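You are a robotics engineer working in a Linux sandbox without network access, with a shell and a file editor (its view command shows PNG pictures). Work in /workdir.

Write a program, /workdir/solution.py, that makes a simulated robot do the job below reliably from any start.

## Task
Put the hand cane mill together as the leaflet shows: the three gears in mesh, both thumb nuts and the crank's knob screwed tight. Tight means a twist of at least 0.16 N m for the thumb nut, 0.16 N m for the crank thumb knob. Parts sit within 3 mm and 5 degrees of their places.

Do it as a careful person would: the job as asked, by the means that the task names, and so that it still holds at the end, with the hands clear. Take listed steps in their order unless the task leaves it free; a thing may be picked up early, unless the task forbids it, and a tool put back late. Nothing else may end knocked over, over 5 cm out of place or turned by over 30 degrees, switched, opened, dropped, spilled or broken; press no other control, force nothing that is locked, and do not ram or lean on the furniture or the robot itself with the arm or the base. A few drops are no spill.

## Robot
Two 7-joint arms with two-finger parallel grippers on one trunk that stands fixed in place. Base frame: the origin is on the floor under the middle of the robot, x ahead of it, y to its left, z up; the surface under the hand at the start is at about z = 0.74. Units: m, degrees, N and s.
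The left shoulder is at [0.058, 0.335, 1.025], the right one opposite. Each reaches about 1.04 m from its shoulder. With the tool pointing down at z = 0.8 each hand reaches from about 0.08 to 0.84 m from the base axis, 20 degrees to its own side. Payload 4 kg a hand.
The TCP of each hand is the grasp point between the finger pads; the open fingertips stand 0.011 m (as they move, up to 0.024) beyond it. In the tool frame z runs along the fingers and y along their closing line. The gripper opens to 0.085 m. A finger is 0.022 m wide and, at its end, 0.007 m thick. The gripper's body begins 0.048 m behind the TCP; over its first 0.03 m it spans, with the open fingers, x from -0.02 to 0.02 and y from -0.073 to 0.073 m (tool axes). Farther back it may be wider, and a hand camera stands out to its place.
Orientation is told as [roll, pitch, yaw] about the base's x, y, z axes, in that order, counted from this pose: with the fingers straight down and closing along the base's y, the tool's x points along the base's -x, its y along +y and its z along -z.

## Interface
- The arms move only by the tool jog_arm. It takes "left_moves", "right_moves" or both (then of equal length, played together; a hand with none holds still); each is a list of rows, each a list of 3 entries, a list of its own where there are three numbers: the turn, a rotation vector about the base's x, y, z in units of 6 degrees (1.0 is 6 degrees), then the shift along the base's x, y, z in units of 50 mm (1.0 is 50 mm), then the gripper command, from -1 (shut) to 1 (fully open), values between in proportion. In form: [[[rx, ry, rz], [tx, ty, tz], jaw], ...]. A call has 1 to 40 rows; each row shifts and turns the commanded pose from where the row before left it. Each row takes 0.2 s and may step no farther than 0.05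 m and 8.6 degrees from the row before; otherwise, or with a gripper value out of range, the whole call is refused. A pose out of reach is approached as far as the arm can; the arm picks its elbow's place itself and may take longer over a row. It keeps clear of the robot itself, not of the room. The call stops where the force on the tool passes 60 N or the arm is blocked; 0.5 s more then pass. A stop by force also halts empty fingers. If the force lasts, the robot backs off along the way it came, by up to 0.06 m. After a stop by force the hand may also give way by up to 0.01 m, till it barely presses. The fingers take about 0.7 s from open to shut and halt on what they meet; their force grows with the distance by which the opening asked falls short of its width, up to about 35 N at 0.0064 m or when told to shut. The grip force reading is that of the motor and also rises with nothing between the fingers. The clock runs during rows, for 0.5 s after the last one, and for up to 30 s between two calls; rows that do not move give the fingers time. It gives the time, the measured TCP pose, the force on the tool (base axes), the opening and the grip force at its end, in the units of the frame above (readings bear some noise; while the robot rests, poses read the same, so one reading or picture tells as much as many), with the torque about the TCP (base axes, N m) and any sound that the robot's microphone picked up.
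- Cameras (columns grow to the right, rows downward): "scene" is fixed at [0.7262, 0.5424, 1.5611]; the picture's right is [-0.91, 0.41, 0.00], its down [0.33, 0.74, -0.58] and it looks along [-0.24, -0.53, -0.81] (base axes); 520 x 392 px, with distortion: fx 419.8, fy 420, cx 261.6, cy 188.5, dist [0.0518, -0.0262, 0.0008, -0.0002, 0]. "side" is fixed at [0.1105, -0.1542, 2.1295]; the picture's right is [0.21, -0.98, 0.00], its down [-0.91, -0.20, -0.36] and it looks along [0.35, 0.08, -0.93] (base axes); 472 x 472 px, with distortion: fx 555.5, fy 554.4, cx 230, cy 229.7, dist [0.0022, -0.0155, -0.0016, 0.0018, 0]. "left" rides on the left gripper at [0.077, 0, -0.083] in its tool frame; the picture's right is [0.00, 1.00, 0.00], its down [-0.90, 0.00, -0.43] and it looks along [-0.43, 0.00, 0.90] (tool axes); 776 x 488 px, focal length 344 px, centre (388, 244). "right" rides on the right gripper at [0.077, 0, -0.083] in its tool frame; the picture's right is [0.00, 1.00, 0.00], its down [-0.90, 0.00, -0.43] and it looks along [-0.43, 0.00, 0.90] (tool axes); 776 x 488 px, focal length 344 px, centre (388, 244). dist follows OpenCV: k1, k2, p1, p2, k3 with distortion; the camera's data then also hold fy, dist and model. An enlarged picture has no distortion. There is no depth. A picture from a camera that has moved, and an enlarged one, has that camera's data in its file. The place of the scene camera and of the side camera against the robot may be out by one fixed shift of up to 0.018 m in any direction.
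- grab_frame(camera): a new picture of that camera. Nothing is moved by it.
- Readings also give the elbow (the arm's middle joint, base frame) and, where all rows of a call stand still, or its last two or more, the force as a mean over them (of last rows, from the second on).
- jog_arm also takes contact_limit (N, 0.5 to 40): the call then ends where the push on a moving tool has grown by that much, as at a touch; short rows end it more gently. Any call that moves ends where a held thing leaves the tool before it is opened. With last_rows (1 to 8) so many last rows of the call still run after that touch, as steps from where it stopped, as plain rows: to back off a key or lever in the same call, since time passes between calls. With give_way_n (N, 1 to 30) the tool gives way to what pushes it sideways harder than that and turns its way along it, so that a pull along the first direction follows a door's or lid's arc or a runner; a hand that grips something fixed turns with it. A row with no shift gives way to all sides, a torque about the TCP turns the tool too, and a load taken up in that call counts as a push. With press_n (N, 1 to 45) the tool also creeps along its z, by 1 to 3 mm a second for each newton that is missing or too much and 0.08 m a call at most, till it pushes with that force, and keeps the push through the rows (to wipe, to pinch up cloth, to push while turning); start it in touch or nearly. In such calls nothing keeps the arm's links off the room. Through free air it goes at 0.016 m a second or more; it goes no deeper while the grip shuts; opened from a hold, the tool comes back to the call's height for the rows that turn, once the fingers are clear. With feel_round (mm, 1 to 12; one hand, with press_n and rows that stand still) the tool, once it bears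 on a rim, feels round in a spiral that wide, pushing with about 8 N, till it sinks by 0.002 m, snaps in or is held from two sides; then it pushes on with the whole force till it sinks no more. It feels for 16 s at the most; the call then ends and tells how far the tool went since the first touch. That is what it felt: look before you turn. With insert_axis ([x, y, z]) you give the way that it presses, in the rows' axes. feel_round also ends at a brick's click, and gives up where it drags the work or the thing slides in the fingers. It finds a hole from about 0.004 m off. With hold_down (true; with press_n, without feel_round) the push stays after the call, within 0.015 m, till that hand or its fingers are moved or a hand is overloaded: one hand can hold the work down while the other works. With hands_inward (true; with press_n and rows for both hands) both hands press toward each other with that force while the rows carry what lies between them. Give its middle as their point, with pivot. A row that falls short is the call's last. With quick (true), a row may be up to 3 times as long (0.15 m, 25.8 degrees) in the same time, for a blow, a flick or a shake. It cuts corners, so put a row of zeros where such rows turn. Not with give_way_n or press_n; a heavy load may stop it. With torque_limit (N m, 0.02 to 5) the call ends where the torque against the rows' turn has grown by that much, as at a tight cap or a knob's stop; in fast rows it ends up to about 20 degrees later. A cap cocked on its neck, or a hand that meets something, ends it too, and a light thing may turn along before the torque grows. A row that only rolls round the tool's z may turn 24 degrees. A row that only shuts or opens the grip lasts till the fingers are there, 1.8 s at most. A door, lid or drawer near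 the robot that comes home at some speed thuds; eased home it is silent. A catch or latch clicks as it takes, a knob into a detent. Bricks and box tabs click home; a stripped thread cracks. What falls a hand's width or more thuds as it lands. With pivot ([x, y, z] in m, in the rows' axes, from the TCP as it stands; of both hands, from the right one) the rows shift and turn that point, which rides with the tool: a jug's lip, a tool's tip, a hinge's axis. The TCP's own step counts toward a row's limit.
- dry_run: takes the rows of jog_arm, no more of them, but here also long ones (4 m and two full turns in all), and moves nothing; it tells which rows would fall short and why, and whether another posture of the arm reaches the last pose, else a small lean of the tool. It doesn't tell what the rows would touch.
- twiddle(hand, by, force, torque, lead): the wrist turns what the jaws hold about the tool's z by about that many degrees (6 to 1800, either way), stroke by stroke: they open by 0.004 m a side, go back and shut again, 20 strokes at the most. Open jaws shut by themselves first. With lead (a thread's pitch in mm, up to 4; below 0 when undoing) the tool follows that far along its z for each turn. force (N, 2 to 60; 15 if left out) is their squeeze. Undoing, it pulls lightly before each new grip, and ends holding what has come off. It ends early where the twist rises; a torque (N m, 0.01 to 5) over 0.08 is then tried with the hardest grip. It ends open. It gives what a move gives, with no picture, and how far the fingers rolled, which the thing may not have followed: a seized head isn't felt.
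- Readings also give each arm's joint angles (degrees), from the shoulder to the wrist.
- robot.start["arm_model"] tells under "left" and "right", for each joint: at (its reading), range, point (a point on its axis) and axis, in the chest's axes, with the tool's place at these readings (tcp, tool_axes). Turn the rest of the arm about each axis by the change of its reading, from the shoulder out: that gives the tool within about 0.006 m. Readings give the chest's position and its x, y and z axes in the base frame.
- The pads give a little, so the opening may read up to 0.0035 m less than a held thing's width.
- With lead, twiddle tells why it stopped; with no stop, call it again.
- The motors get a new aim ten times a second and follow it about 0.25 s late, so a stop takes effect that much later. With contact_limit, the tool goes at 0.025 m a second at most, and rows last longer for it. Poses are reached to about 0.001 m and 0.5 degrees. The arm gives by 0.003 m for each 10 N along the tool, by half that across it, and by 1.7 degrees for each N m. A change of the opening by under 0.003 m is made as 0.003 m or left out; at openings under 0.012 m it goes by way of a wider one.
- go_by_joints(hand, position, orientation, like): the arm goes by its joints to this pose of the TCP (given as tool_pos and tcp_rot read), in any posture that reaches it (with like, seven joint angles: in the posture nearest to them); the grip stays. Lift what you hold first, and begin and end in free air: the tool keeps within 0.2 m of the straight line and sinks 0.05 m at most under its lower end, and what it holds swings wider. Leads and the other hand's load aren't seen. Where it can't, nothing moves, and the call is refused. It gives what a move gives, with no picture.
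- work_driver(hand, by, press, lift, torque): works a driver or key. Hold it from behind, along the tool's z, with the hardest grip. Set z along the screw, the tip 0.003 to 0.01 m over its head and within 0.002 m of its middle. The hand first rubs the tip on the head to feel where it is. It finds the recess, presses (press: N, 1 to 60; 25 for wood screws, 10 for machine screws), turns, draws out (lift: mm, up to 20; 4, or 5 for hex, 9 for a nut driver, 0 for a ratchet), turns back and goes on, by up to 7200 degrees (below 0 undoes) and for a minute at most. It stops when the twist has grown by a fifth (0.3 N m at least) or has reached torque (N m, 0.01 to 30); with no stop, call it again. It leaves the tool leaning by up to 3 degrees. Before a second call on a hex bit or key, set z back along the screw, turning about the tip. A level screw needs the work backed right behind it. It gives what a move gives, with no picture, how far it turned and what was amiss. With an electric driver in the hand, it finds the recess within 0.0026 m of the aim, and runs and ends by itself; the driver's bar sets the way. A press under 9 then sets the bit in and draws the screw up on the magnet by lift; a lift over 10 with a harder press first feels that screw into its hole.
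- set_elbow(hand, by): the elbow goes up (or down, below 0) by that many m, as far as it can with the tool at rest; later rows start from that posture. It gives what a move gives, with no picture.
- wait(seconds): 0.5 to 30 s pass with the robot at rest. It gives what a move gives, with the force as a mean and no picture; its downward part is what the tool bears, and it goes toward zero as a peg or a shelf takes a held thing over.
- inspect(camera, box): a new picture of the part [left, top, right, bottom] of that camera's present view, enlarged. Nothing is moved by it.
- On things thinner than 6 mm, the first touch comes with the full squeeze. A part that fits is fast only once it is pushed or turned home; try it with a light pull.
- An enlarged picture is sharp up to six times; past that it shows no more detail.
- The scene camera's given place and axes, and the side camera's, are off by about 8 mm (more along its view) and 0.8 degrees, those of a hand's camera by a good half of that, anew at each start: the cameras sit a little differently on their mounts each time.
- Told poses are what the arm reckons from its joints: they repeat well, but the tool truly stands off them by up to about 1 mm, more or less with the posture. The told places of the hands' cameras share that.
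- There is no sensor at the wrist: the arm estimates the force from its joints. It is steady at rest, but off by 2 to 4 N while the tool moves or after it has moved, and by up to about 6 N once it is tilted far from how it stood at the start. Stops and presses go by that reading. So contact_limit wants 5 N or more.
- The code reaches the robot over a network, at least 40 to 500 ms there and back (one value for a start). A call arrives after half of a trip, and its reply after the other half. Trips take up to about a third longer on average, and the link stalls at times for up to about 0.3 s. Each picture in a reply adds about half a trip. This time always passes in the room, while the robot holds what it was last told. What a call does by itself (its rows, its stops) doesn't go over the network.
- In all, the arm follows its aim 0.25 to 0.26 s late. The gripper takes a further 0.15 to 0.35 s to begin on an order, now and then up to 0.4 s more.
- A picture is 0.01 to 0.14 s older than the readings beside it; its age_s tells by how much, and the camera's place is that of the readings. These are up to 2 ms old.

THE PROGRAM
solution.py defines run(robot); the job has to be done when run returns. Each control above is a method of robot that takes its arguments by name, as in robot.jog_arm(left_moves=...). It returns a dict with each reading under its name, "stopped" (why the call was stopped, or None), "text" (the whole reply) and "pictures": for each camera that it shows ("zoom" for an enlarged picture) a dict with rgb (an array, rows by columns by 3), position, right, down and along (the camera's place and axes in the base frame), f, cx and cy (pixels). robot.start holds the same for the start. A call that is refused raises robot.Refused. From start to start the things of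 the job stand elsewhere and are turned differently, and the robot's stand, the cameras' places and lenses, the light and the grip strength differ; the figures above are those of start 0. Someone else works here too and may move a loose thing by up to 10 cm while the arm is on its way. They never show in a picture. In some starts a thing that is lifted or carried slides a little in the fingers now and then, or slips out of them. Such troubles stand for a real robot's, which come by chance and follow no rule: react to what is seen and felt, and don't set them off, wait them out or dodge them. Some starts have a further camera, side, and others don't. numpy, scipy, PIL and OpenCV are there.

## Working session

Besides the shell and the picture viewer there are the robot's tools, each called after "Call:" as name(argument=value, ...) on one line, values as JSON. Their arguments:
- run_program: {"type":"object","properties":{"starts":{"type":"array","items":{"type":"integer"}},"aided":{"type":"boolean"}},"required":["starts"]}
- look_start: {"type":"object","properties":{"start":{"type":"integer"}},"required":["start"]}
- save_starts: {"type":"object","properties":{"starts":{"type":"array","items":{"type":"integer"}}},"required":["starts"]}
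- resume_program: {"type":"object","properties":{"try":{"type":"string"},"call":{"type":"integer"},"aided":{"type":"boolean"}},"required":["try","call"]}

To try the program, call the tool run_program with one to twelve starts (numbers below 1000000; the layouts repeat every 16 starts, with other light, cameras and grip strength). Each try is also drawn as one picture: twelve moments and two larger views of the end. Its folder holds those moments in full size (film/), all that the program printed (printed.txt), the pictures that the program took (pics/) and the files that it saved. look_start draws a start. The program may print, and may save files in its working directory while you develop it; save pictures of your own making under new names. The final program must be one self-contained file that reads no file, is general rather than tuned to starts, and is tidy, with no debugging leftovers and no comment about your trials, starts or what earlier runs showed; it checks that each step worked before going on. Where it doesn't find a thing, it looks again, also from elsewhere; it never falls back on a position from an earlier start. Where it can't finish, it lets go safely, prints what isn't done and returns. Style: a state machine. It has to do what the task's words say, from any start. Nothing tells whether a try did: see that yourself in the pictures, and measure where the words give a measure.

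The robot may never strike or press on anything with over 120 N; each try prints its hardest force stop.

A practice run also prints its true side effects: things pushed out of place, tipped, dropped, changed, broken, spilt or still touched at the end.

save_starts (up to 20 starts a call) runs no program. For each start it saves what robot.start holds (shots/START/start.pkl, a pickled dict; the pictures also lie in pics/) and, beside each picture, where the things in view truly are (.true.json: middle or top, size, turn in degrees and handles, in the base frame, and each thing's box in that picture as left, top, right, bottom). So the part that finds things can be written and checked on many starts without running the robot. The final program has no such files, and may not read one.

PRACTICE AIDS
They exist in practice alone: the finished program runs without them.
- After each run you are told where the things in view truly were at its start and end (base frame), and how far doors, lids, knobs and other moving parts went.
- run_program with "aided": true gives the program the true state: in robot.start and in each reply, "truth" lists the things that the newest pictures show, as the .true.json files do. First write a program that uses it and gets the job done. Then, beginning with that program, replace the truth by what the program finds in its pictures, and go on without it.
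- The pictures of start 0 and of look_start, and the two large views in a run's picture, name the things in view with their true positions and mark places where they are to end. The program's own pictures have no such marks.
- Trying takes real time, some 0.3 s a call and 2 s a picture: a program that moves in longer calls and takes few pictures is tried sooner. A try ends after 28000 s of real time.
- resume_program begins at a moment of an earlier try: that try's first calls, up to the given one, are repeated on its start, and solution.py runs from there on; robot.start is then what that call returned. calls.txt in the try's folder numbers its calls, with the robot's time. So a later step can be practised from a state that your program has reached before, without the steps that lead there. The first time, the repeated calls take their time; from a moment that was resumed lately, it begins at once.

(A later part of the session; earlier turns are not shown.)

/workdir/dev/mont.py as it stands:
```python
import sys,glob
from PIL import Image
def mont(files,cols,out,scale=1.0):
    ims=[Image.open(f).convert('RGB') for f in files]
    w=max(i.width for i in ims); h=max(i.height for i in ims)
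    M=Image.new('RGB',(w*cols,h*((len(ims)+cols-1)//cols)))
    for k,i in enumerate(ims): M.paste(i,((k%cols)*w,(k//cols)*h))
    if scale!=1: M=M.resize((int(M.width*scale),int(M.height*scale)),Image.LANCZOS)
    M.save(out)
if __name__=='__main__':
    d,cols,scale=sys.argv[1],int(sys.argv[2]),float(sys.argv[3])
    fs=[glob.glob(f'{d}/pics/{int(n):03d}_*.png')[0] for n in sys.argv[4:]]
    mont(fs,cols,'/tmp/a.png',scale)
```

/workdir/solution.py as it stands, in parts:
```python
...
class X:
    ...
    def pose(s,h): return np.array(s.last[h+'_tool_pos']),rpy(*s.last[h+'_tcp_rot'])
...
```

Call:
run_program(starts=[0,16,32], aided=true)

```text
start 0: the program ran to its end; ended at 105 s after 61 calls; force stops 0; side effects: none; picture: runs/004_start0/film.png
truly, at the start (base frame, m): bronze bush middle [0.491, 0.281, 0.75], turned 171.0 degrees; long roller middle [0.831, 0.286, 0.807], turned 102.0 degrees; brass gear middle [0.446, -0.266, 0.751], turned 167.0 degrees; bronze bush middle [0.536, 0.225, 0.758], turned 165.0 degrees; short roller middle [0.722, 0.149, 0.803], turned -92.0 degrees; brass gear middle [0.413, -0.378, 0.751], turned -174.0 degrees; bronze bush middle [0.589, 0.093, 0.758], turned 178.0 degrees; short roller middle [0.73, 0.084, 0.803], turned -178.0 degrees; brass gear middle [0.563, -0.481, 0.759], turned -90.0 degrees; cane guide middle [0.668, 0.07, 0.779], turned -90.0 degrees; mill bridge middle [0.768, -0.395, 0.761], turned -90.0 degrees; spacer sleeve middle [0.779, 0.166, 0.783], turned -54.0 degrees; spacer sleeve middle [0.651, 0.131, 0.783], turned -176.0 degrees; mill crank middle [0.663, -0.349, 0.776], turned -90.0 degrees; thumb nut middle [0.526, 0.102, 0.755], turned 97.0 degrees; thumb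 nut middle [0.551, -0.291, 0.755], turned 53.0 degrees
truly, at the end (base frame, m): bronze bush middle [0.491, 0.281, 0.75], turned 171.0 degrees; long roller middle [0.831, 0.286, 0.807], turned 102.0 degrees; brass gear middle [0.446, -0.266, 0.751], turned 167.0 degrees; bronze bush middle [0.536, 0.225, 0.758], turned 165.0 degrees; short roller middle [0.722, 0.149, 0.803], turned -92.0 degrees; brass gear middle [0.413, -0.378, 0.751], turned -174.0 degrees; bronze bush middle [0.589, 0.093, 0.758], turned 178.0 degrees; short roller middle [0.73, 0.084, 0.803], turned -178.0 degrees; brass gear middle [0.563, -0.481, 0.759], turned -90.0 degrees; cane guide middle [0.668, 0.07, 0.779], turned -90.0 degrees; mill bridge middle [0.768, -0.395, 0.761], turned -90.0 degrees; spacer sleeve middle [0.779, 0.166, 0.783], turned -54.0 degrees; spacer sleeve middle [0.651, 0.131, 0.783], turned -176.0 degrees; mill crank middle [0.663, -0.349, 0.776], turned -90.0 degrees; thumb nut middle [0.526, 0.102, 0.755], turned 97.0 degrees; thumb nut middle [0.551, -0.291, 0.755], turned 53.0 degrees
1 base right [ 0.658 -0.125  0.896] err 0.0007
2 base right [ 0.663 -0.137  0.896] err 0.0017
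3 base right [ 0.675 -0.142  0.896] err 0.0124
4 base right [ 0.662 -0.114  0.896] err 0.0011
5 base right [ 0.599 -0.125  0.904] err 0.0007
6 base right [ 0.626 -0.184  0.904] err 0.0005
7 base right [ 0.621 -0.071  0.904] err 0.0011
8 base right [ 0.569 -0.125  0.88 ] err 0.0008
9 base right [ 0.683 -0.122  0.878] err 0.0009
10 base right [ 0.689 -0.133  0.896] err 0.0221
11 base right [ 0.661 -0.133  0.896] err 0.0009
jaw 1 0.0853 0.0
jaw 0.3 0.0552 0.1
jaw -0.3 0.0304 0.0
jaw -1 0.0 26.0
12 leaflet above right [ 0.796 -0.25   0.878] err 0.0017
13 knob right [ 0.547 -0.52   0.824] err 0.0009
14 gripper left [0.42  0.122 1.097] err 0.0009
15 gripper left [0.42  0.128 1.046] err 0.0004
16 gripper left [0.42  0.128 1.046] err 0.0009
17 gripper left [0.4   0.122 1.117] err 0.0007
t: 104.1
left_tool_pos: [0.3995, 0.1221, 1.1174]
left_tcp_rot: [-0.3, -54.0, -89.9]
left_ft_force: [-0.3, 2.4, -3.3]
left_moment: [-0.26, -0.06, 0.13]
left_gripper_width: 0.0853
left_grip_force: 0.1
left_joint angles: [-22.7, 91.1, -157.2, 107.6, 68.1, 98.9, 172.9]
left_elbow: [0.4409, 0.509, 1.0191]
right_tool_pos: [0.4201, -0.1201, 0.9502]
right_tcp_rot: [-0.1, 0.1, 0.3]
right_ft_force: [1.7, -1.4, -0.4]
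right_moment: [0.12, 0.49, -0.09]
right_gripper_width: 0.0295
right_grip_force: 0.0
right_joint angles: [-14.8, 58.9, -96.6, 98.5, 58.2, 91.3, 94.4]
right_elbow: [0.402, -0.4329, 1.2468]
left joints allow a turn about the tool's z of: [10.0, -360.0]
chest position: [0.0002, 0.0001, 1.0248]
chest axes: [[1.0, 0.0, 0.0], [0.0, 1.0, 0.0], [0.0, 0.0, 1.0]]

start 16: the program ran to its end; ended at 80 s after 61 calls; force stops 0; side effects: none; picture: runs/004_start16/film.png
truly, at the start (base frame, m): bronze bush middle [0.491, 0.281, 0.75], turned 171.0 degrees; long roller middle [0.831, 0.286, 0.807], turned 102.0 degrees; brass gear middle [0.446, -0.266, 0.751], turned 167.0 degrees; bronze bush middle [0.536, 0.225, 0.758], turned 165.0 degrees; short roller middle [0.722, 0.149, 0.803], turned -92.0 degrees; brass gear middle [0.413, -0.378, 0.751], turned -174.0 degrees; bronze bush middle [0.589, 0.093, 0.758], turned 178.0 degrees; short roller middle [0.73, 0.084, 0.803], turned -178.0 degrees; brass gear middle [0.563, -0.481, 0.759], turned -90.0 degrees; cane guide middle [0.668, 0.07, 0.779], turned -90.0 degrees; mill bridge middle [0.768, -0.395, 0.761], turned -90.0 degrees; spacer sleeve middle [0.779, 0.166, 0.783], turned -54.0 degrees; spacer sleeve middle [0.651, 0.131, 0.783], turned -176.0 degrees; mill crank middle [0.663, -0.349, 0.776], turned -90.0 degrees; thumb nut middle [0.526, 0.102, 0.755], turned 97.0 degrees; thumb nut middle [0.551, -0.291, 0.755], turned 53.0 degrees
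truly, at the end (base frame, m): bronze bush middle [0.491, 0.281, 0.75], turned 171.0 degrees; long roller middle [0.831, 0.286, 0.807], turned 102.0 degrees; brass gear middle [0.446, -0.266, 0.751], turned 167.0 degrees; bronze bush middle [0.536, 0.225, 0.758], turned 165.0 degrees; short roller middle [0.722, 0.149, 0.803], turned -92.0 degrees; brass gear middle [0.413, -0.378, 0.751], turned -174.0 degrees; bronze bush middle [0.589, 0.093, 0.758], turned 178.0 degrees; short roller middle [0.73, 0.084, 0.803], turned -178.0 degrees; brass gear middle [0.563, -0.481, 0.759], turned -90.0 degrees; cane guide middle [0.668, 0.07, 0.779], turned -90.0 degrees; mill bridge middle [0.768, -0.395, 0.761], turned -90.0 degrees; spacer sleeve middle [0.779, 0.166, 0.783], turned -54.0 degrees; spacer sleeve middle [0.651, 0.131, 0.783], turned -176.0 degrees; mill crank middle [0.663, -0.349, 0.776], turned -90.0 degrees; thumb nut middle [0.526, 0.102, 0.755], turned 97.0 degrees; thumb nut middle [0.551, -0.291, 0.755], turned 53.0 degrees
1 base right [ 0.658 -0.125  0.896] err 0.0007
2 base right [ 0.663 -0.137  0.896] err 0.0016
3 base right [ 0.675 -0.142  0.896] err 0.0128
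4 base right [ 0.662 -0.114  0.896] err 0.0014
5 base right [ 0.599 -0.125  0.904] err 0.0010
6 base right [ 0.626 -0.184  0.904] err 0.0015
7 base right [ 0.621 -0.071  0.904] err 0.0009
8 base right [ 0.569 -0.125  0.88 ] err 0.0011
9 base right [ 0.683 -0.122  0.878] err 0.0008
10 base right [ 0.689 -0.133  0.896] err 0.0219
11 base right [ 0.661 -0.133  0.896] err 0.0005
jaw 1 0.0851 0.0
jaw 0.3 0.0551 0.1
jaw -0.3 0.0303 0.0
jaw -1 0.0 24.6
12 leaflet above right [ 0.796 -0.25   0.878] err 0.0011
13 knob right [ 0.547 -0.52   0.824] err 0.0017
14 gripper left [0.42  0.122 1.097] err 0.0015
15 gripper left [0.42  0.128 1.046] err 0.0007
16 gripper left [0.42  0.128 1.046] err 0.0002
17 gripper left [0.4   0.122 1.117] err 0.0009
t: 79.6
left_tool_pos: [0.4, 0.1218, 1.1162]
left_tcp_rot: [0.5, -54.7, -90.2]
left_ft_force: [-0.5, 1.1, -1.0]
left_moment: [-0.19, 0.01, 0.13]
left_gripper_width: 0.0851
left_grip_force: 0.0
left_joint angles: [-19.0, 92.9, -161.9, 108.6, 70.7, 103.3, 170.6]
left_elbow: [0.4512, 0.4839, 1.005]
right_tool_pos: [0.4202, -0.1207, 0.9506]
right_tcp_rot: [-0.2, 0.1, 0.1]
right_ft_force: [-0.1, 0.8, 0.7]
right_moment: [-0.16, -0.07, -0.13]
right_gripper_width: 0.0296
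right_grip_force: 0.0
right_joint angles: [-14.8, 58.9, -96.7, 98.5, 58.2, 91.5, 94.1]
right_elbow: [0.4019, -0.4331, 1.2481]
left joints allow a turn about the tool's z of: [10.0, -360.0]
chest position: [0.0001, 0.0001, 1.0249]
chest axes: [[1.0, 0.0, 0.0], [0.0, 1.0, 0.0], [0.0, 0.0, 1.0]]

start 32: the program ran to its end; ended at 75 s after 61 calls; force stops 0; side effects: none; picture: runs/004_start32/film.png
truly, at the start (base frame, m): bronze bush middle [0.491, 0.281, 0.75], turned 171.0 degrees; long roller middle [0.831, 0.286, 0.807], turned 102.0 degrees; brass gear middle [0.446, -0.266, 0.751], turned 167.0 degrees; bronze bush middle [0.536, 0.225, 0.758], turned 165.0 degrees; short roller middle [0.722, 0.149, 0.803], turned -92.0 degrees; brass gear middle [0.413, -0.378, 0.751], turned -174.0 degrees; bronze bush middle [0.589, 0.093, 0.758], turned 178.0 degrees; short roller middle [0.73, 0.084, 0.803], turned -178.0 degrees; brass gear middle [0.563, -0.481, 0.759], turned -90.0 degrees; cane guide middle [0.668, 0.07, 0.779], turned -90.0 degrees; mill bridge middle [0.768, -0.395, 0.761], turned -90.0 degrees; spacer sleeve middle [0.779, 0.166, 0.783], turned -54.0 degrees; spacer sleeve middle [0.651, 0.131, 0.783], turned -176.0 degrees; mill crank middle [0.663, -0.349, 0.776], turned -90.0 degrees; thumb nut middle [0.526, 0.102, 0.755], turned 97.0 degrees; thumb nut middle [0.551, -0.291, 0.755], turned 53.0 degrees
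truly, at the end (base frame, m): bronze bush middle [0.491, 0.281, 0.75], turned 171.0 degrees; long roller middle [0.831, 0.286, 0.807], turned 102.0 degrees; brass gear middle [0.446, -0.266, 0.751], turned 167.0 degrees; bronze bush middle [0.536, 0.225, 0.758], turned 165.0 degrees; short roller middle [0.722, 0.149, 0.803], turned -92.0 degrees; brass gear middle [0.413, -0.378, 0.751], turned -174.0 degrees; bronze bush middle [0.589, 0.093, 0.758], turned 178.0 degrees; short roller middle [0.73, 0.084, 0.803], turned -178.0 degrees; brass gear middle [0.563, -0.481, 0.759], turned -90.0 degrees; cane guide middle [0.668, 0.07, 0.779], turned -90.0 degrees; mill bridge middle [0.768, -0.395, 0.761], turned -90.0 degrees; spacer sleeve middle [0.779, 0.166, 0.783], turned -54.0 degrees; spacer sleeve middle [0.651, 0.131, 0.783], turned -176.0 degrees; mill crank middle [0.663, -0.349, 0.776], turned -90.0 degrees; thumb nut middle [0.526, 0.102, 0.755], turned 97.0 degrees; thumb nut middle [0.551, -0.291, 0.755], turned 53.0 degrees
1 base right [ 0.658 -0.125  0.896] err 0.0011
2 base right [ 0.663 -0.137  0.896] err 0.0017
3 base right [ 0.675 -0.142  0.896] err 0.0129
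4 base right [ 0.662 -0.114  0.896] err 0.0010
5 base right [ 0.599 -0.125  0.904] err 0.0005
6 base right [ 0.626 -0.184  0.904] err 0.0011
7 base right [ 0.621 -0.071  0.904] err 0.0015
8 base right [ 0.569 -0.125  0.88 ] err 0.0008
9 base right [ 0.683 -0.122  0.878] err 0.0009
10 base right [ 0.689 -0.133  0.896] err 0.0219
11 base right [ 0.661 -0.133  0.896] err 0.0006
jaw 1 0.085 0.0
jaw 0.3 0.0554 0.0
jaw -0.3 0.0304 0.0
jaw -1 0.0 25.8
12 leaflet above right [ 0.796 -0.25   0.878] err 0.0014
13 knob right [ 0.547 -0.52   0.824] err 0.0008
14 gripper left [0.42  0.122 1.097] err 0.0010
15 gripper left [0.42  0.128 1.046] err 0.0005
16 gripper left [0.42  0.128 1.046] err 0.0004
17 gripper left [0.4   0.122 1.117] err 0.0009
t: 75.2
left_tool_pos: [0.3999, 0.122, 1.1179]
left_tcp_rot: [-0.1, -54.2, -89.8]
left_ft_force: [-1.3, -1.8, -0.9]
left_moment: [0.25, -0.1, 0.08]
left_gripper_width: 0.085
left_grip_force: 0.0
left_joint angles: [-19.7, 92.2, -160.9, 108.0, 70.0, 102.6, 170.9]
left_elbow: [0.45, 0.4888, 1.011]
right_tool_pos: [0.4201, -0.1203, 0.9502]
right_tcp_rot: [-0.3, -0.1, 0.0]
right_ft_force: [1.5, -0.6, -0.1]
right_moment: [0.04, 0.23, -0.05]
right_gripper_width: 0.03
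right_grip_force: 0.1
right_joint angles: [-14.8, 58.4, -96.2, 98.7, 58.0, 91.0, 94.1]
right_elbow: [0.4001, -0.432, 1.2511]
left joints allow a turn about the tool's z of: [10.0, -360.0]
chest position: [-0.0, 0.0001, 1.0247]
chest axes: [[1.0, 0.0, -0.0001], [0.0, 1.0, -0.0001], [0.0001, 0.0001, 1.0]]
```

```bash
cd /workdir; ls runs; d=$(ls -d runs/* | tail -1);  ls $d/pics | grep png | paste -sd' '
```

```text
002_start0
003_start0
004_start0
004_start16
004_start32
000_left.png 000_right.png 000_scene.png 000_side.png 003_zoom.png 006_zoom.png 008_zoom.png 010_zoom.png 013_zoom.png 015_zoom.png 018_zoom.png 020_zoom.png 022_zoom.png 025_zoom.png 027_zoom.png 032_right.png 037_right.png 041_right.png 046_right.png 050_zoom.png 053_zoom.png 059_zoom.png 063_zoom.png 068_zoom.png 073_zoom.png
```

```bash
cd /workdir; python3 dev/mont.py runs/004_start0 2 1 50 53 59 73 63 68
```

```text
Traceback (most recent call last):
  File "/workdir/dev/mont.py", line 12, in <module>
    fs=[glob.glob(f'{d}/pics/{int(n):03d}_*.png')[0] for n in sys.argv[4:]]
        ~~~~~~~~~~~~~~~~~~~~~~~~~~~~~~~~~~~~~~~~~^^^
IndexError: list index out of range
```

View /tmp/a.png

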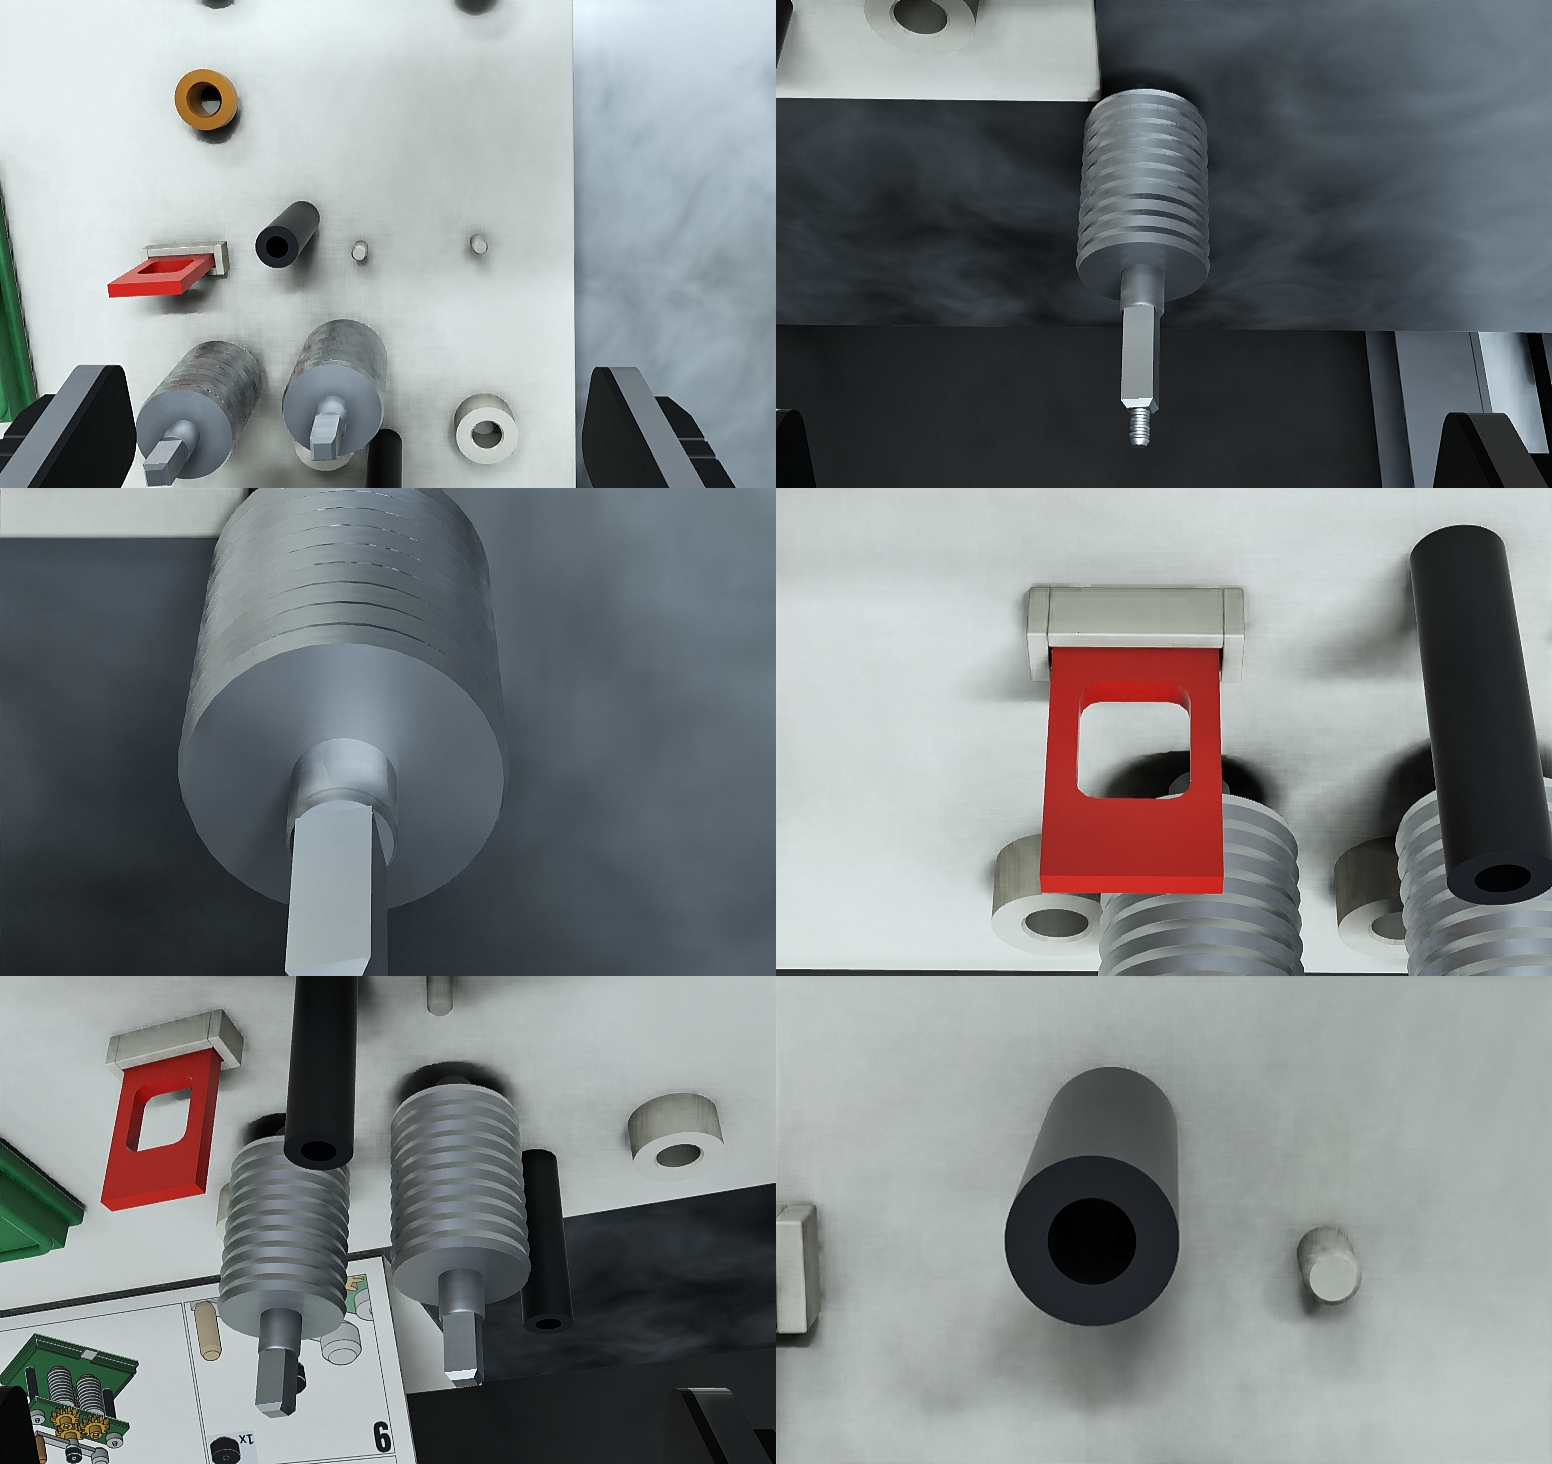

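```bash
cd /workdir; sed -i "s|fs=\[glob.*|al=sorted(f for f in glob.glob(d+'/pics/*.png') if '/000_' not in f); fs=[al[int(n)] for n in sys.argv[4:]]|; s|^    d,cols,scale|    import os; os.path.exists('/tmp/a.png') and os.remove('/tmp/a.png')\n    d,cols,scale|" dev/mont.py; python3 dev/mont.py runs/004_start0 2 1 15 16 17 20 18 19
```

```text
(no output)
```

View /tmp/a.png

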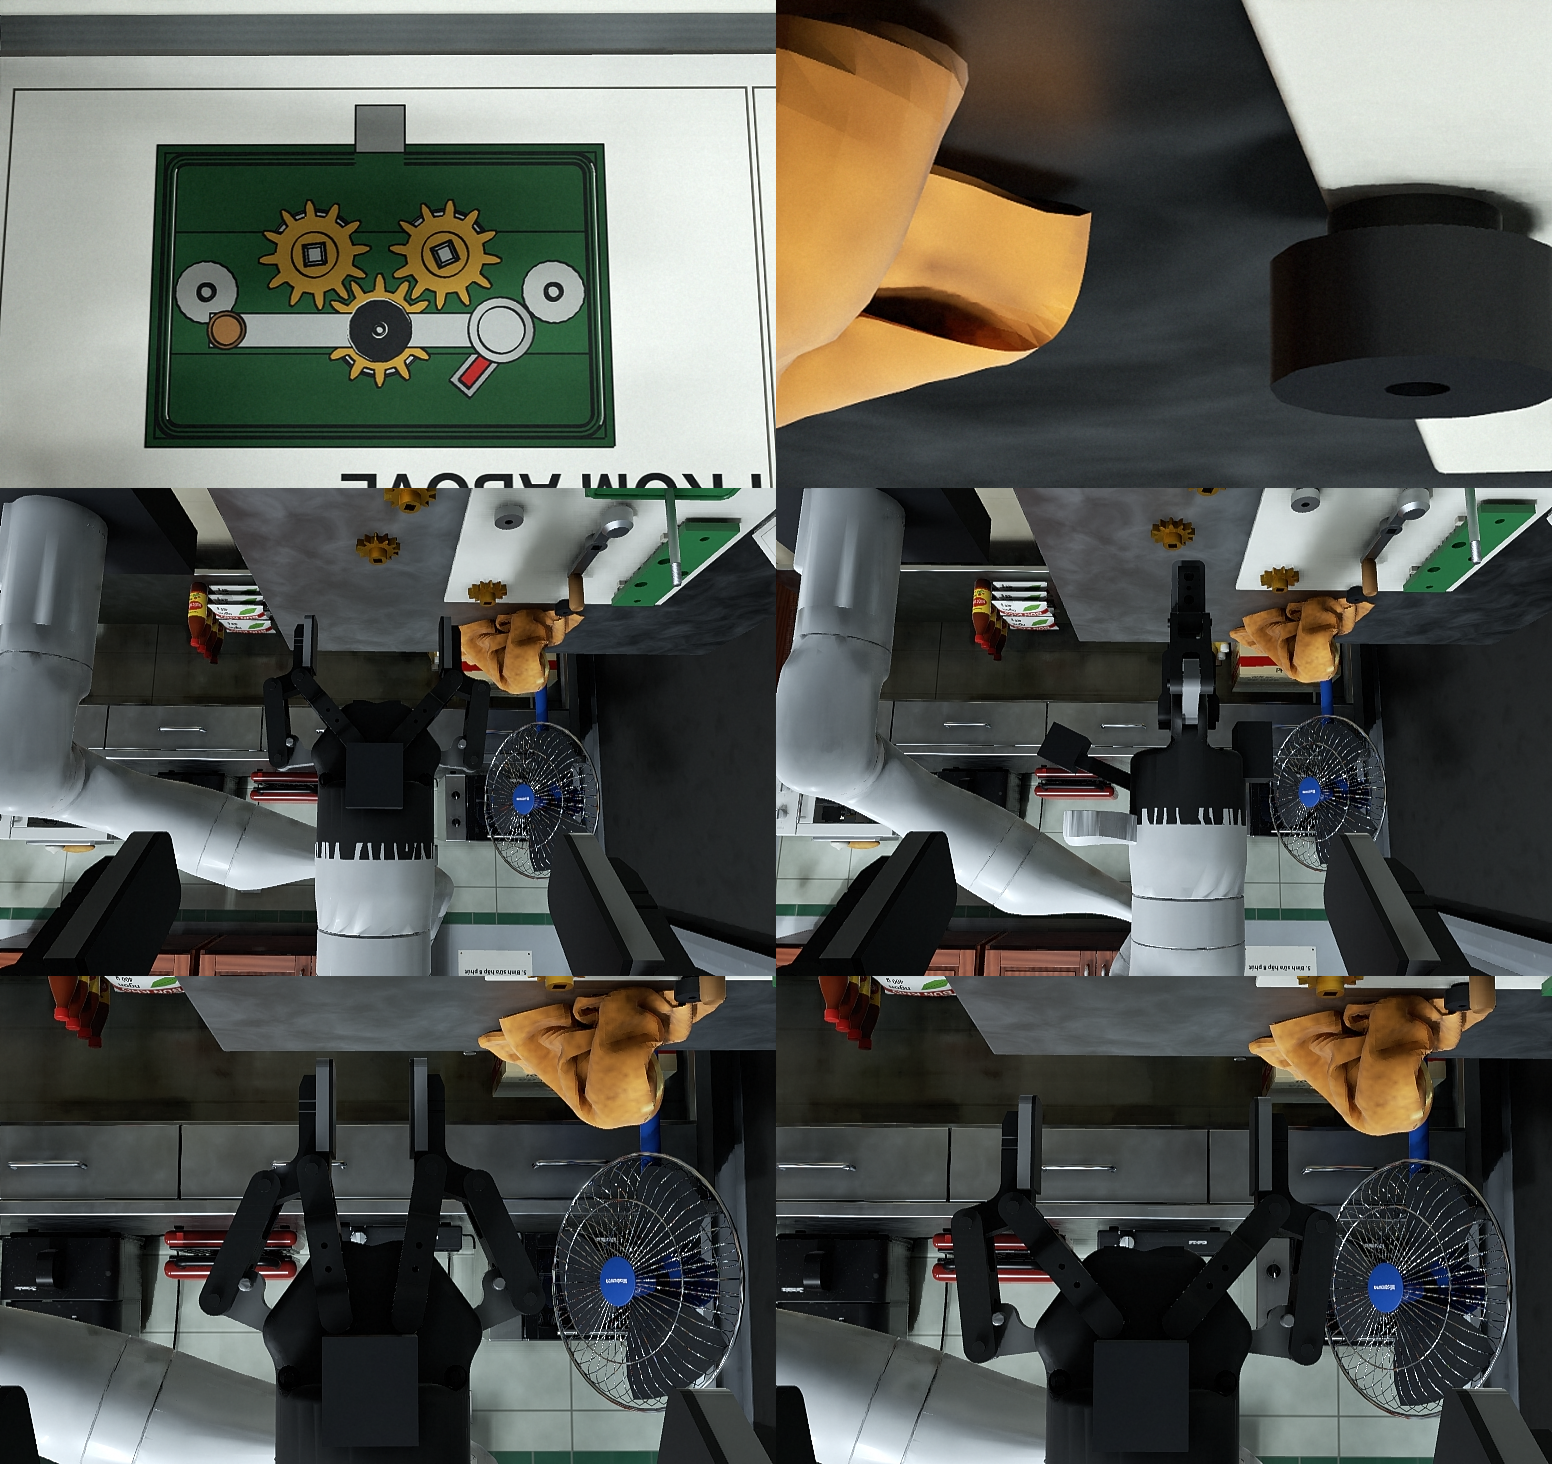

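```bash
mkdir -p /workdir/src && cd /workdir
cat > src/10_geometry.py <<'EOF'
# ---------------------------------------------------------------- geometry

MM = 0.001
UP = np.array([0.0, 0.0, 1.0])


def unit(v):
    v = np.asarray(v, float)
    return v / np.maximum(np.linalg.norm(v, axis=-1, keepdims=True), 1e-12)


def turn(axis, degrees):
    return Rotation.from_rotvec(unit(axis) * np.radians(degrees)).as_matrix()


def turn_z(degrees):
    return turn(UP, degrees)


def rotvec(R):
    """A rotation as a vector whose length is its angle in degrees."""
    return Rotation.from_matrix(R).as_rotvec(degrees=True)


def angle_between(a, b):
    return np.degrees(np.arccos(np.clip(unit(a) @ unit(b), -1, 1)))


def shortest_turn(a, b):
    """The smallest rotation that takes direction a to direction b."""
    axis = np.cross(a, b)
    if np.linalg.norm(axis) < 1e-9:
        axis = np.cross(a, [1, 0.3, 0.1])
    return turn(axis, angle_between(a, b))


def wrap(angle, period=360.0):
    return (angle + period / 2) % period - period / 2


class Pose:
    """A rigid transform: axes as the columns of R, origin at p."""

    def __init__(self, p=(0, 0, 0), R=None):
        self.p = np.array(p, float)
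        self.R = np.eye(3) if R is None else np.array(R, float)

    def __matmul__(self, other):
        return Pose(self.R @ other.p + self.p, self.R @ other.R)

    def __call__(self, points):
        return np.asarray(points) @ self.R.T + self.p

    def local(self, points):
        return (np.asarray(points) - self.p) @ self.R

    def inverse(self):
        return Pose(-self.R.T @ self.p, self.R.T)

    def shifted(self, by):
        return Pose(self.p + by, self.R)

    def raised(self, by):
        return self.shifted(UP * by)

    def turned(self, R, about):
        return Pose(R @ (self.p - about) + about, R @ self.R)

    def spun(self, degrees):
        """Turned about its own z."""
        return Pose(self.p, self.R @ turn_z(degrees))

    def towards(self, other, share):
        swing = Rotation.from_rotvec(rotvec(other.R @ self.R.T) * share, degrees=True)
        return Pose(self.p + (other.p - self.p) * share, swing.as_matrix() @ self.R)

    def gap(self, other):
        """Distance in m and angle in degrees to another pose."""
        return np.linalg.norm(other.p - self.p), np.linalg.norm(rotvec(other.R @ self.R.T))

    @property
    def axis(self):
        return self.R[:, 2]

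    @property
    def yaw(self):
        return np.degrees(np.arctan2(self.R[1, 0], self.R[0, 0]))

    @property
    def tilt(self):
        return angle_between(self.axis, UP)


def at_mm(x=0.0, y=0.0, z=0.0, yaw=0.0):
    return Pose(np.array([x, y, z]) * MM, turn_z(yaw))


def slab_span(origin, ray, low, high):
    ray = np.where(np.abs(ray) < 1e-9, 1e-9, ray)
    a, b = (low - origin) / ray, (high - origin) / ray
    return np.minimum(a, b), np.maximum(a, b)


class Rod:
    """A cylinder along z (sizes in mm)."""

    def __init__(self, radius, z0, z1, at=(0, 0)):
        self.r, self.z0, self.z1, self.at = radius * MM, z0 * MM, z1 * MM, np.array(at) * MM

    def distance(self, P):
        radial = np.hypot(P[..., 0] - self.at[0], P[..., 1] - self.at[1]) - self.r
        axial = np.maximum(self.z0 - P[..., 2], P[..., 2] - self.z1)
        outside = np.hypot(np.maximum(radial, 0), np.maximum(axial, 0))
        return outside + np.minimum(np.maximum(radial, axial), 0)

    def span(self, P, rays):
        """Where rays from P enter and leave."""
        o, d = P[:, :2] - self.at, rays[:, :2]
        a, b = np.maximum((d * d).sum(1), 1e-12), (o * d).sum(1)
        root = np.sqrt(np.maximum(b * b - a * ((o * o).sum(1) - self.r ** 2), 0))
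        t0, t1 = slab_span(P[:, 2], rays[:, 2], self.z0, self.z1)
        return np.maximum(t0, (-b - root) / a), np.minimum(t1, (-b + root) / a)

    def skin(self, step):
        a = np.linspace(0, 2 * np.pi, max(8, int(2 * np.pi * self.r / step)), endpoint=False)
        rim = self.at + self.r * np.column_stack([np.cos(a), np.sin(a)])
        heights = np.linspace(self.z0, self.z1, 2 + int((self.z1 - self.z0) / step))
        return np.vstack([np.column_stack([rim, np.full(len(rim), z)]) for z in heights])


class Block:
    """A box given by its ranges in a frame of its own (sizes in mm)."""

    def __init__(self, x, y, z, frame=None):
        self.low, self.high = np.sort(np.array([x, y, z]) * MM).T
        self.frame = frame or Pose()

    def distance(self, P):
        Q = self.frame.local(P)
        q = np.maximum(self.low - Q, Q - self.high)
        return np.linalg.norm(np.maximum(q, 0), axis=-1) + np.minimum(q.max(-1), 0)

    def span(self, P, rays):
        t0, t1 = slab_span(self.frame.local(P), rays @ self.frame.R, self.low, self.high)
        return t0.max(1), t1.min(1)

    def skin(self, step):
        ticks = [np.linspace(a, b, 2 + int((b - a) / step)) for a, b in zip(self.low, self.high)]
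        grid = np.stack(np.meshgrid(*ticks), -1).reshape(-1, 3)
        return self.frame(grid[((grid == self.low) | (grid == self.high)).any(1)])


class Shape:
    """A rigid thing: solids that hide and collide, and the edges that a camera sees of it."""

    def __init__(self, spacing=1.5):
        self.spacing = spacing
        self.solids, self.voids, self.walls = [], [], []
        self.points, self.tangents = np.zeros((0, 3)), np.zeros((0, 3))

    def count(self, length):
        return max(2, int(round(length / self.spacing)))

    def add_edge(self, points, tangents):
        self.points = np.vstack([self.points, points * MM])
        self.tangents = np.vstack([self.tangents, np.broadcast_to(tangents, points.shape)])

    def line(self, a, b):
        a, b = np.array(a, float), np.array(b, float)
        n = self.count(np.linalg.norm(b - a))
        self.add_edge(a + np.outer((np.arange(n) + 0.5) / n, b - a), unit(b - a))

    def loop(self, corners):
        for a, b in zip(corners, np.roll(corners, -1, axis=0)):
            self.line(a, b)

    def ring(self, radius, z, at=(0, 0), sparse=1):
        n = max(12, self.count(2 * np.pi * radius / sparse))
        a = np.linspace(0, 2 * np.pi, n, endpoint=False)
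        c, s = np.cos(a), np.sin(a)
        self.add_edge(np.column_stack([at[0] + radius * c, at[1] + radius * s, np.full(n, z)]),
                      np.column_stack([-s, c, np.zeros(n)]))

    def wall(self, radius, z0, z1, at=(0, 0)):
        """A round wall, which shows as two lines that depend on the viewpoint."""
        n = self.count(z1 - z0)
        heights = z0 + (z1 - z0) * (np.arange(n) + 0.5) / n
        self.walls.append((np.array(at) * MM, radius * MM, heights * MM))

    def rod(self, radius, z0, z1, at=(0, 0), rings=(0, 1)):
        self.solids.append(Rod(radius, z0, z1, at))
        self.wall(radius, z0, z1, at)
        for end in rings:
            self.ring(radius, (z0, z1)[end], at)

    def bore(self, radius, z0, z1, at=(0, 0), rings=(0, 1)):
        self.voids.append(Rod(radius, z0 - 0.05, z1 + 0.05, at))
        for end in rings:
            self.ring(radius, (z0, z1)[end], at)

    def rectangle(self, x, y, z, frame=None):
        corners = np.array([[x[0], y[0], z], [x[1], y[0], z], [x[1], y[1], z], [x[0], y[1], z]])
        corners = (frame or Pose())(corners * MM) / MM
        self.loop(corners)
        return corners

    def block(self, x, y, z, frame=None):
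        self.solids.append(Block(x, y, z, frame))
        for a, b in zip(self.rectangle(x, y, z[0], frame), self.rectangle(x, y, z[1], frame)):
            self.line(a, b)

    def edges(self, eye):
        """Edge points and their directions as seen from eye, hidden ones included."""
        points, tangents = [self.points], [self.tangents]
        for at, radius, heights in self.walls:
            d = eye[:2] - at
            if np.hypot(*d) < 1.2 * radius:
                continue
            for side in (-1, 1):
                a = np.arctan2(d[1], d[0]) + side * np.arccos(radius / np.hypot(*d))
                xy = at + radius * np.array([np.cos(a), np.sin(a)])
                points.append(np.column_stack([np.tile(xy, (len(heights), 1)), heights]))
                tangents.append(np.tile(UP, (len(heights), 1)))
        return np.vstack(points), np.vstack(tangents)

    def hides(self, P, eye, graze=0.5 * MM):
        """Which of the points P this shape hides from eye."""
        rays, reach = unit(eye - P), np.linalg.norm(eye - P, axis=1)
        gaps = [void.span(P, rays) for void in self.voids]
        hidden = np.zeros(len(P), bool)
        for solid in self.solids:
            t0, t1 = solid.span(P, rays)
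            t0, t1 = np.maximum(t0, 0), np.minimum(t1, reach)
            if not (t1 - t0 > graze).any():
                continue
            for a, b in gaps:
                t0 = np.where((a <= t0 + 0.1 * MM) & (b > a), np.maximum(t0, b), t0)
                t1 = np.where((b >= t1 - 0.1 * MM) & (b > a), np.minimum(t1, a), t1)
            hidden |= t1 - t0 > graze
        return hidden

    def distance(self, P):
        return np.min([solid.distance(P) for solid in self.solids], axis=0)

    @functools.cached_property
    def skin(self):
        return np.vstack([solid.skin(5 * MM) for solid in self.solids])

    @functools.cached_property
    def middle(self):
        return (self.skin.min(0) + self.skin.max(0)) / 2

    @functools.cached_property
    def radius(self):
        return np.linalg.norm(self.skin - self.middle, axis=1).max()


EOF
cat > dev/base.py <<'EOF'
import sys,os,glob,json,functools,itertools,pickle
import numpy as np, cv2
from scipy.spatial.transform import Rotation
from PIL import Image
np.set_printoptions(precision=4,suppress=True,linewidth=160)
def load(*prefixes):
    g={}
    exec("import functools,itertools,enum,dataclasses,numpy as np,cv2\nfrom scipy.spatial.transform import Rotation\nfrom scipy import ndimage",g)
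    for f in sorted(glob.glob('/workdir/src/*.py')):
        if not prefixes or os.path.basename(f)[:2] in prefixes: exec(compile(open(f).read(),f,'exec'),g)
    return g
def pics(run):
    return sorted(f for f in glob.glob(f'/workdir/runs/{run}/pics/*.png') if '/000_' not in f)
def readpic(f):
    d=json.load(open(f[:-4]+'.json')); d['rgb']=np.array(Image.open(f).convert('RGB')); return d
EOF
python3 - <<'EOF'
import sys; sys.path.insert(0,'/workdir/dev')
from base import *
for run in ('004_start0','004_start16','004_start32'):
    P=pics(run)
    for k in (0,11,15):
        d=readpic(P[k]); im=d['rgb'].astype(np.float32)
        g=cv2.GaussianBlur(im,(0,0),0.9); gx=cv2.Sobel(g,-1,1,0,ksize=3)/8
        print(run,k,d['f'],d['cx'],d['cy'],d['age_s'],np.median(np.linalg.norm(gx,axis=2)),im.mean((0,1)))
EOF
```

```text
004_start0 0 655.5 388.0 244.0 0.082 0.85650575 [ 95.6373 140.113  110.1607]
004_start0 11 343.5 388.0 244.0 0.107 0.85019624 [148.2878 158.0576 150.9771]
004_start0 15 1064.8 388.0 244.0 0.105 0.8205812 [135.9244 146.6504 135.2321]
004_start16 0 655.5 388.0 244.0 0.022 0.62950563 [111.8361 150.8246 123.8163]
004_start16 11 343.5 388.0 244.0 0.038 0.67746824 [158.6694 163.8237 157.7352]
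004_start16 15 1064.8 388.0 244.0 0.028 0.55870676 [146.0141 151.0412 141.0315]
004_start32 0 655.5 388.0 244.0 0.03 0.6315933 [108.1875 142.131  104.5305]
004_start32 11 343.5 388.0 244.0 0.039 0.66761005 [156.5904 157.5263 141.7576]
004_start32 15 1064.8 388.0 244.0 0.049 0.60374665 [148.5096 148.9976 128.4711]
```

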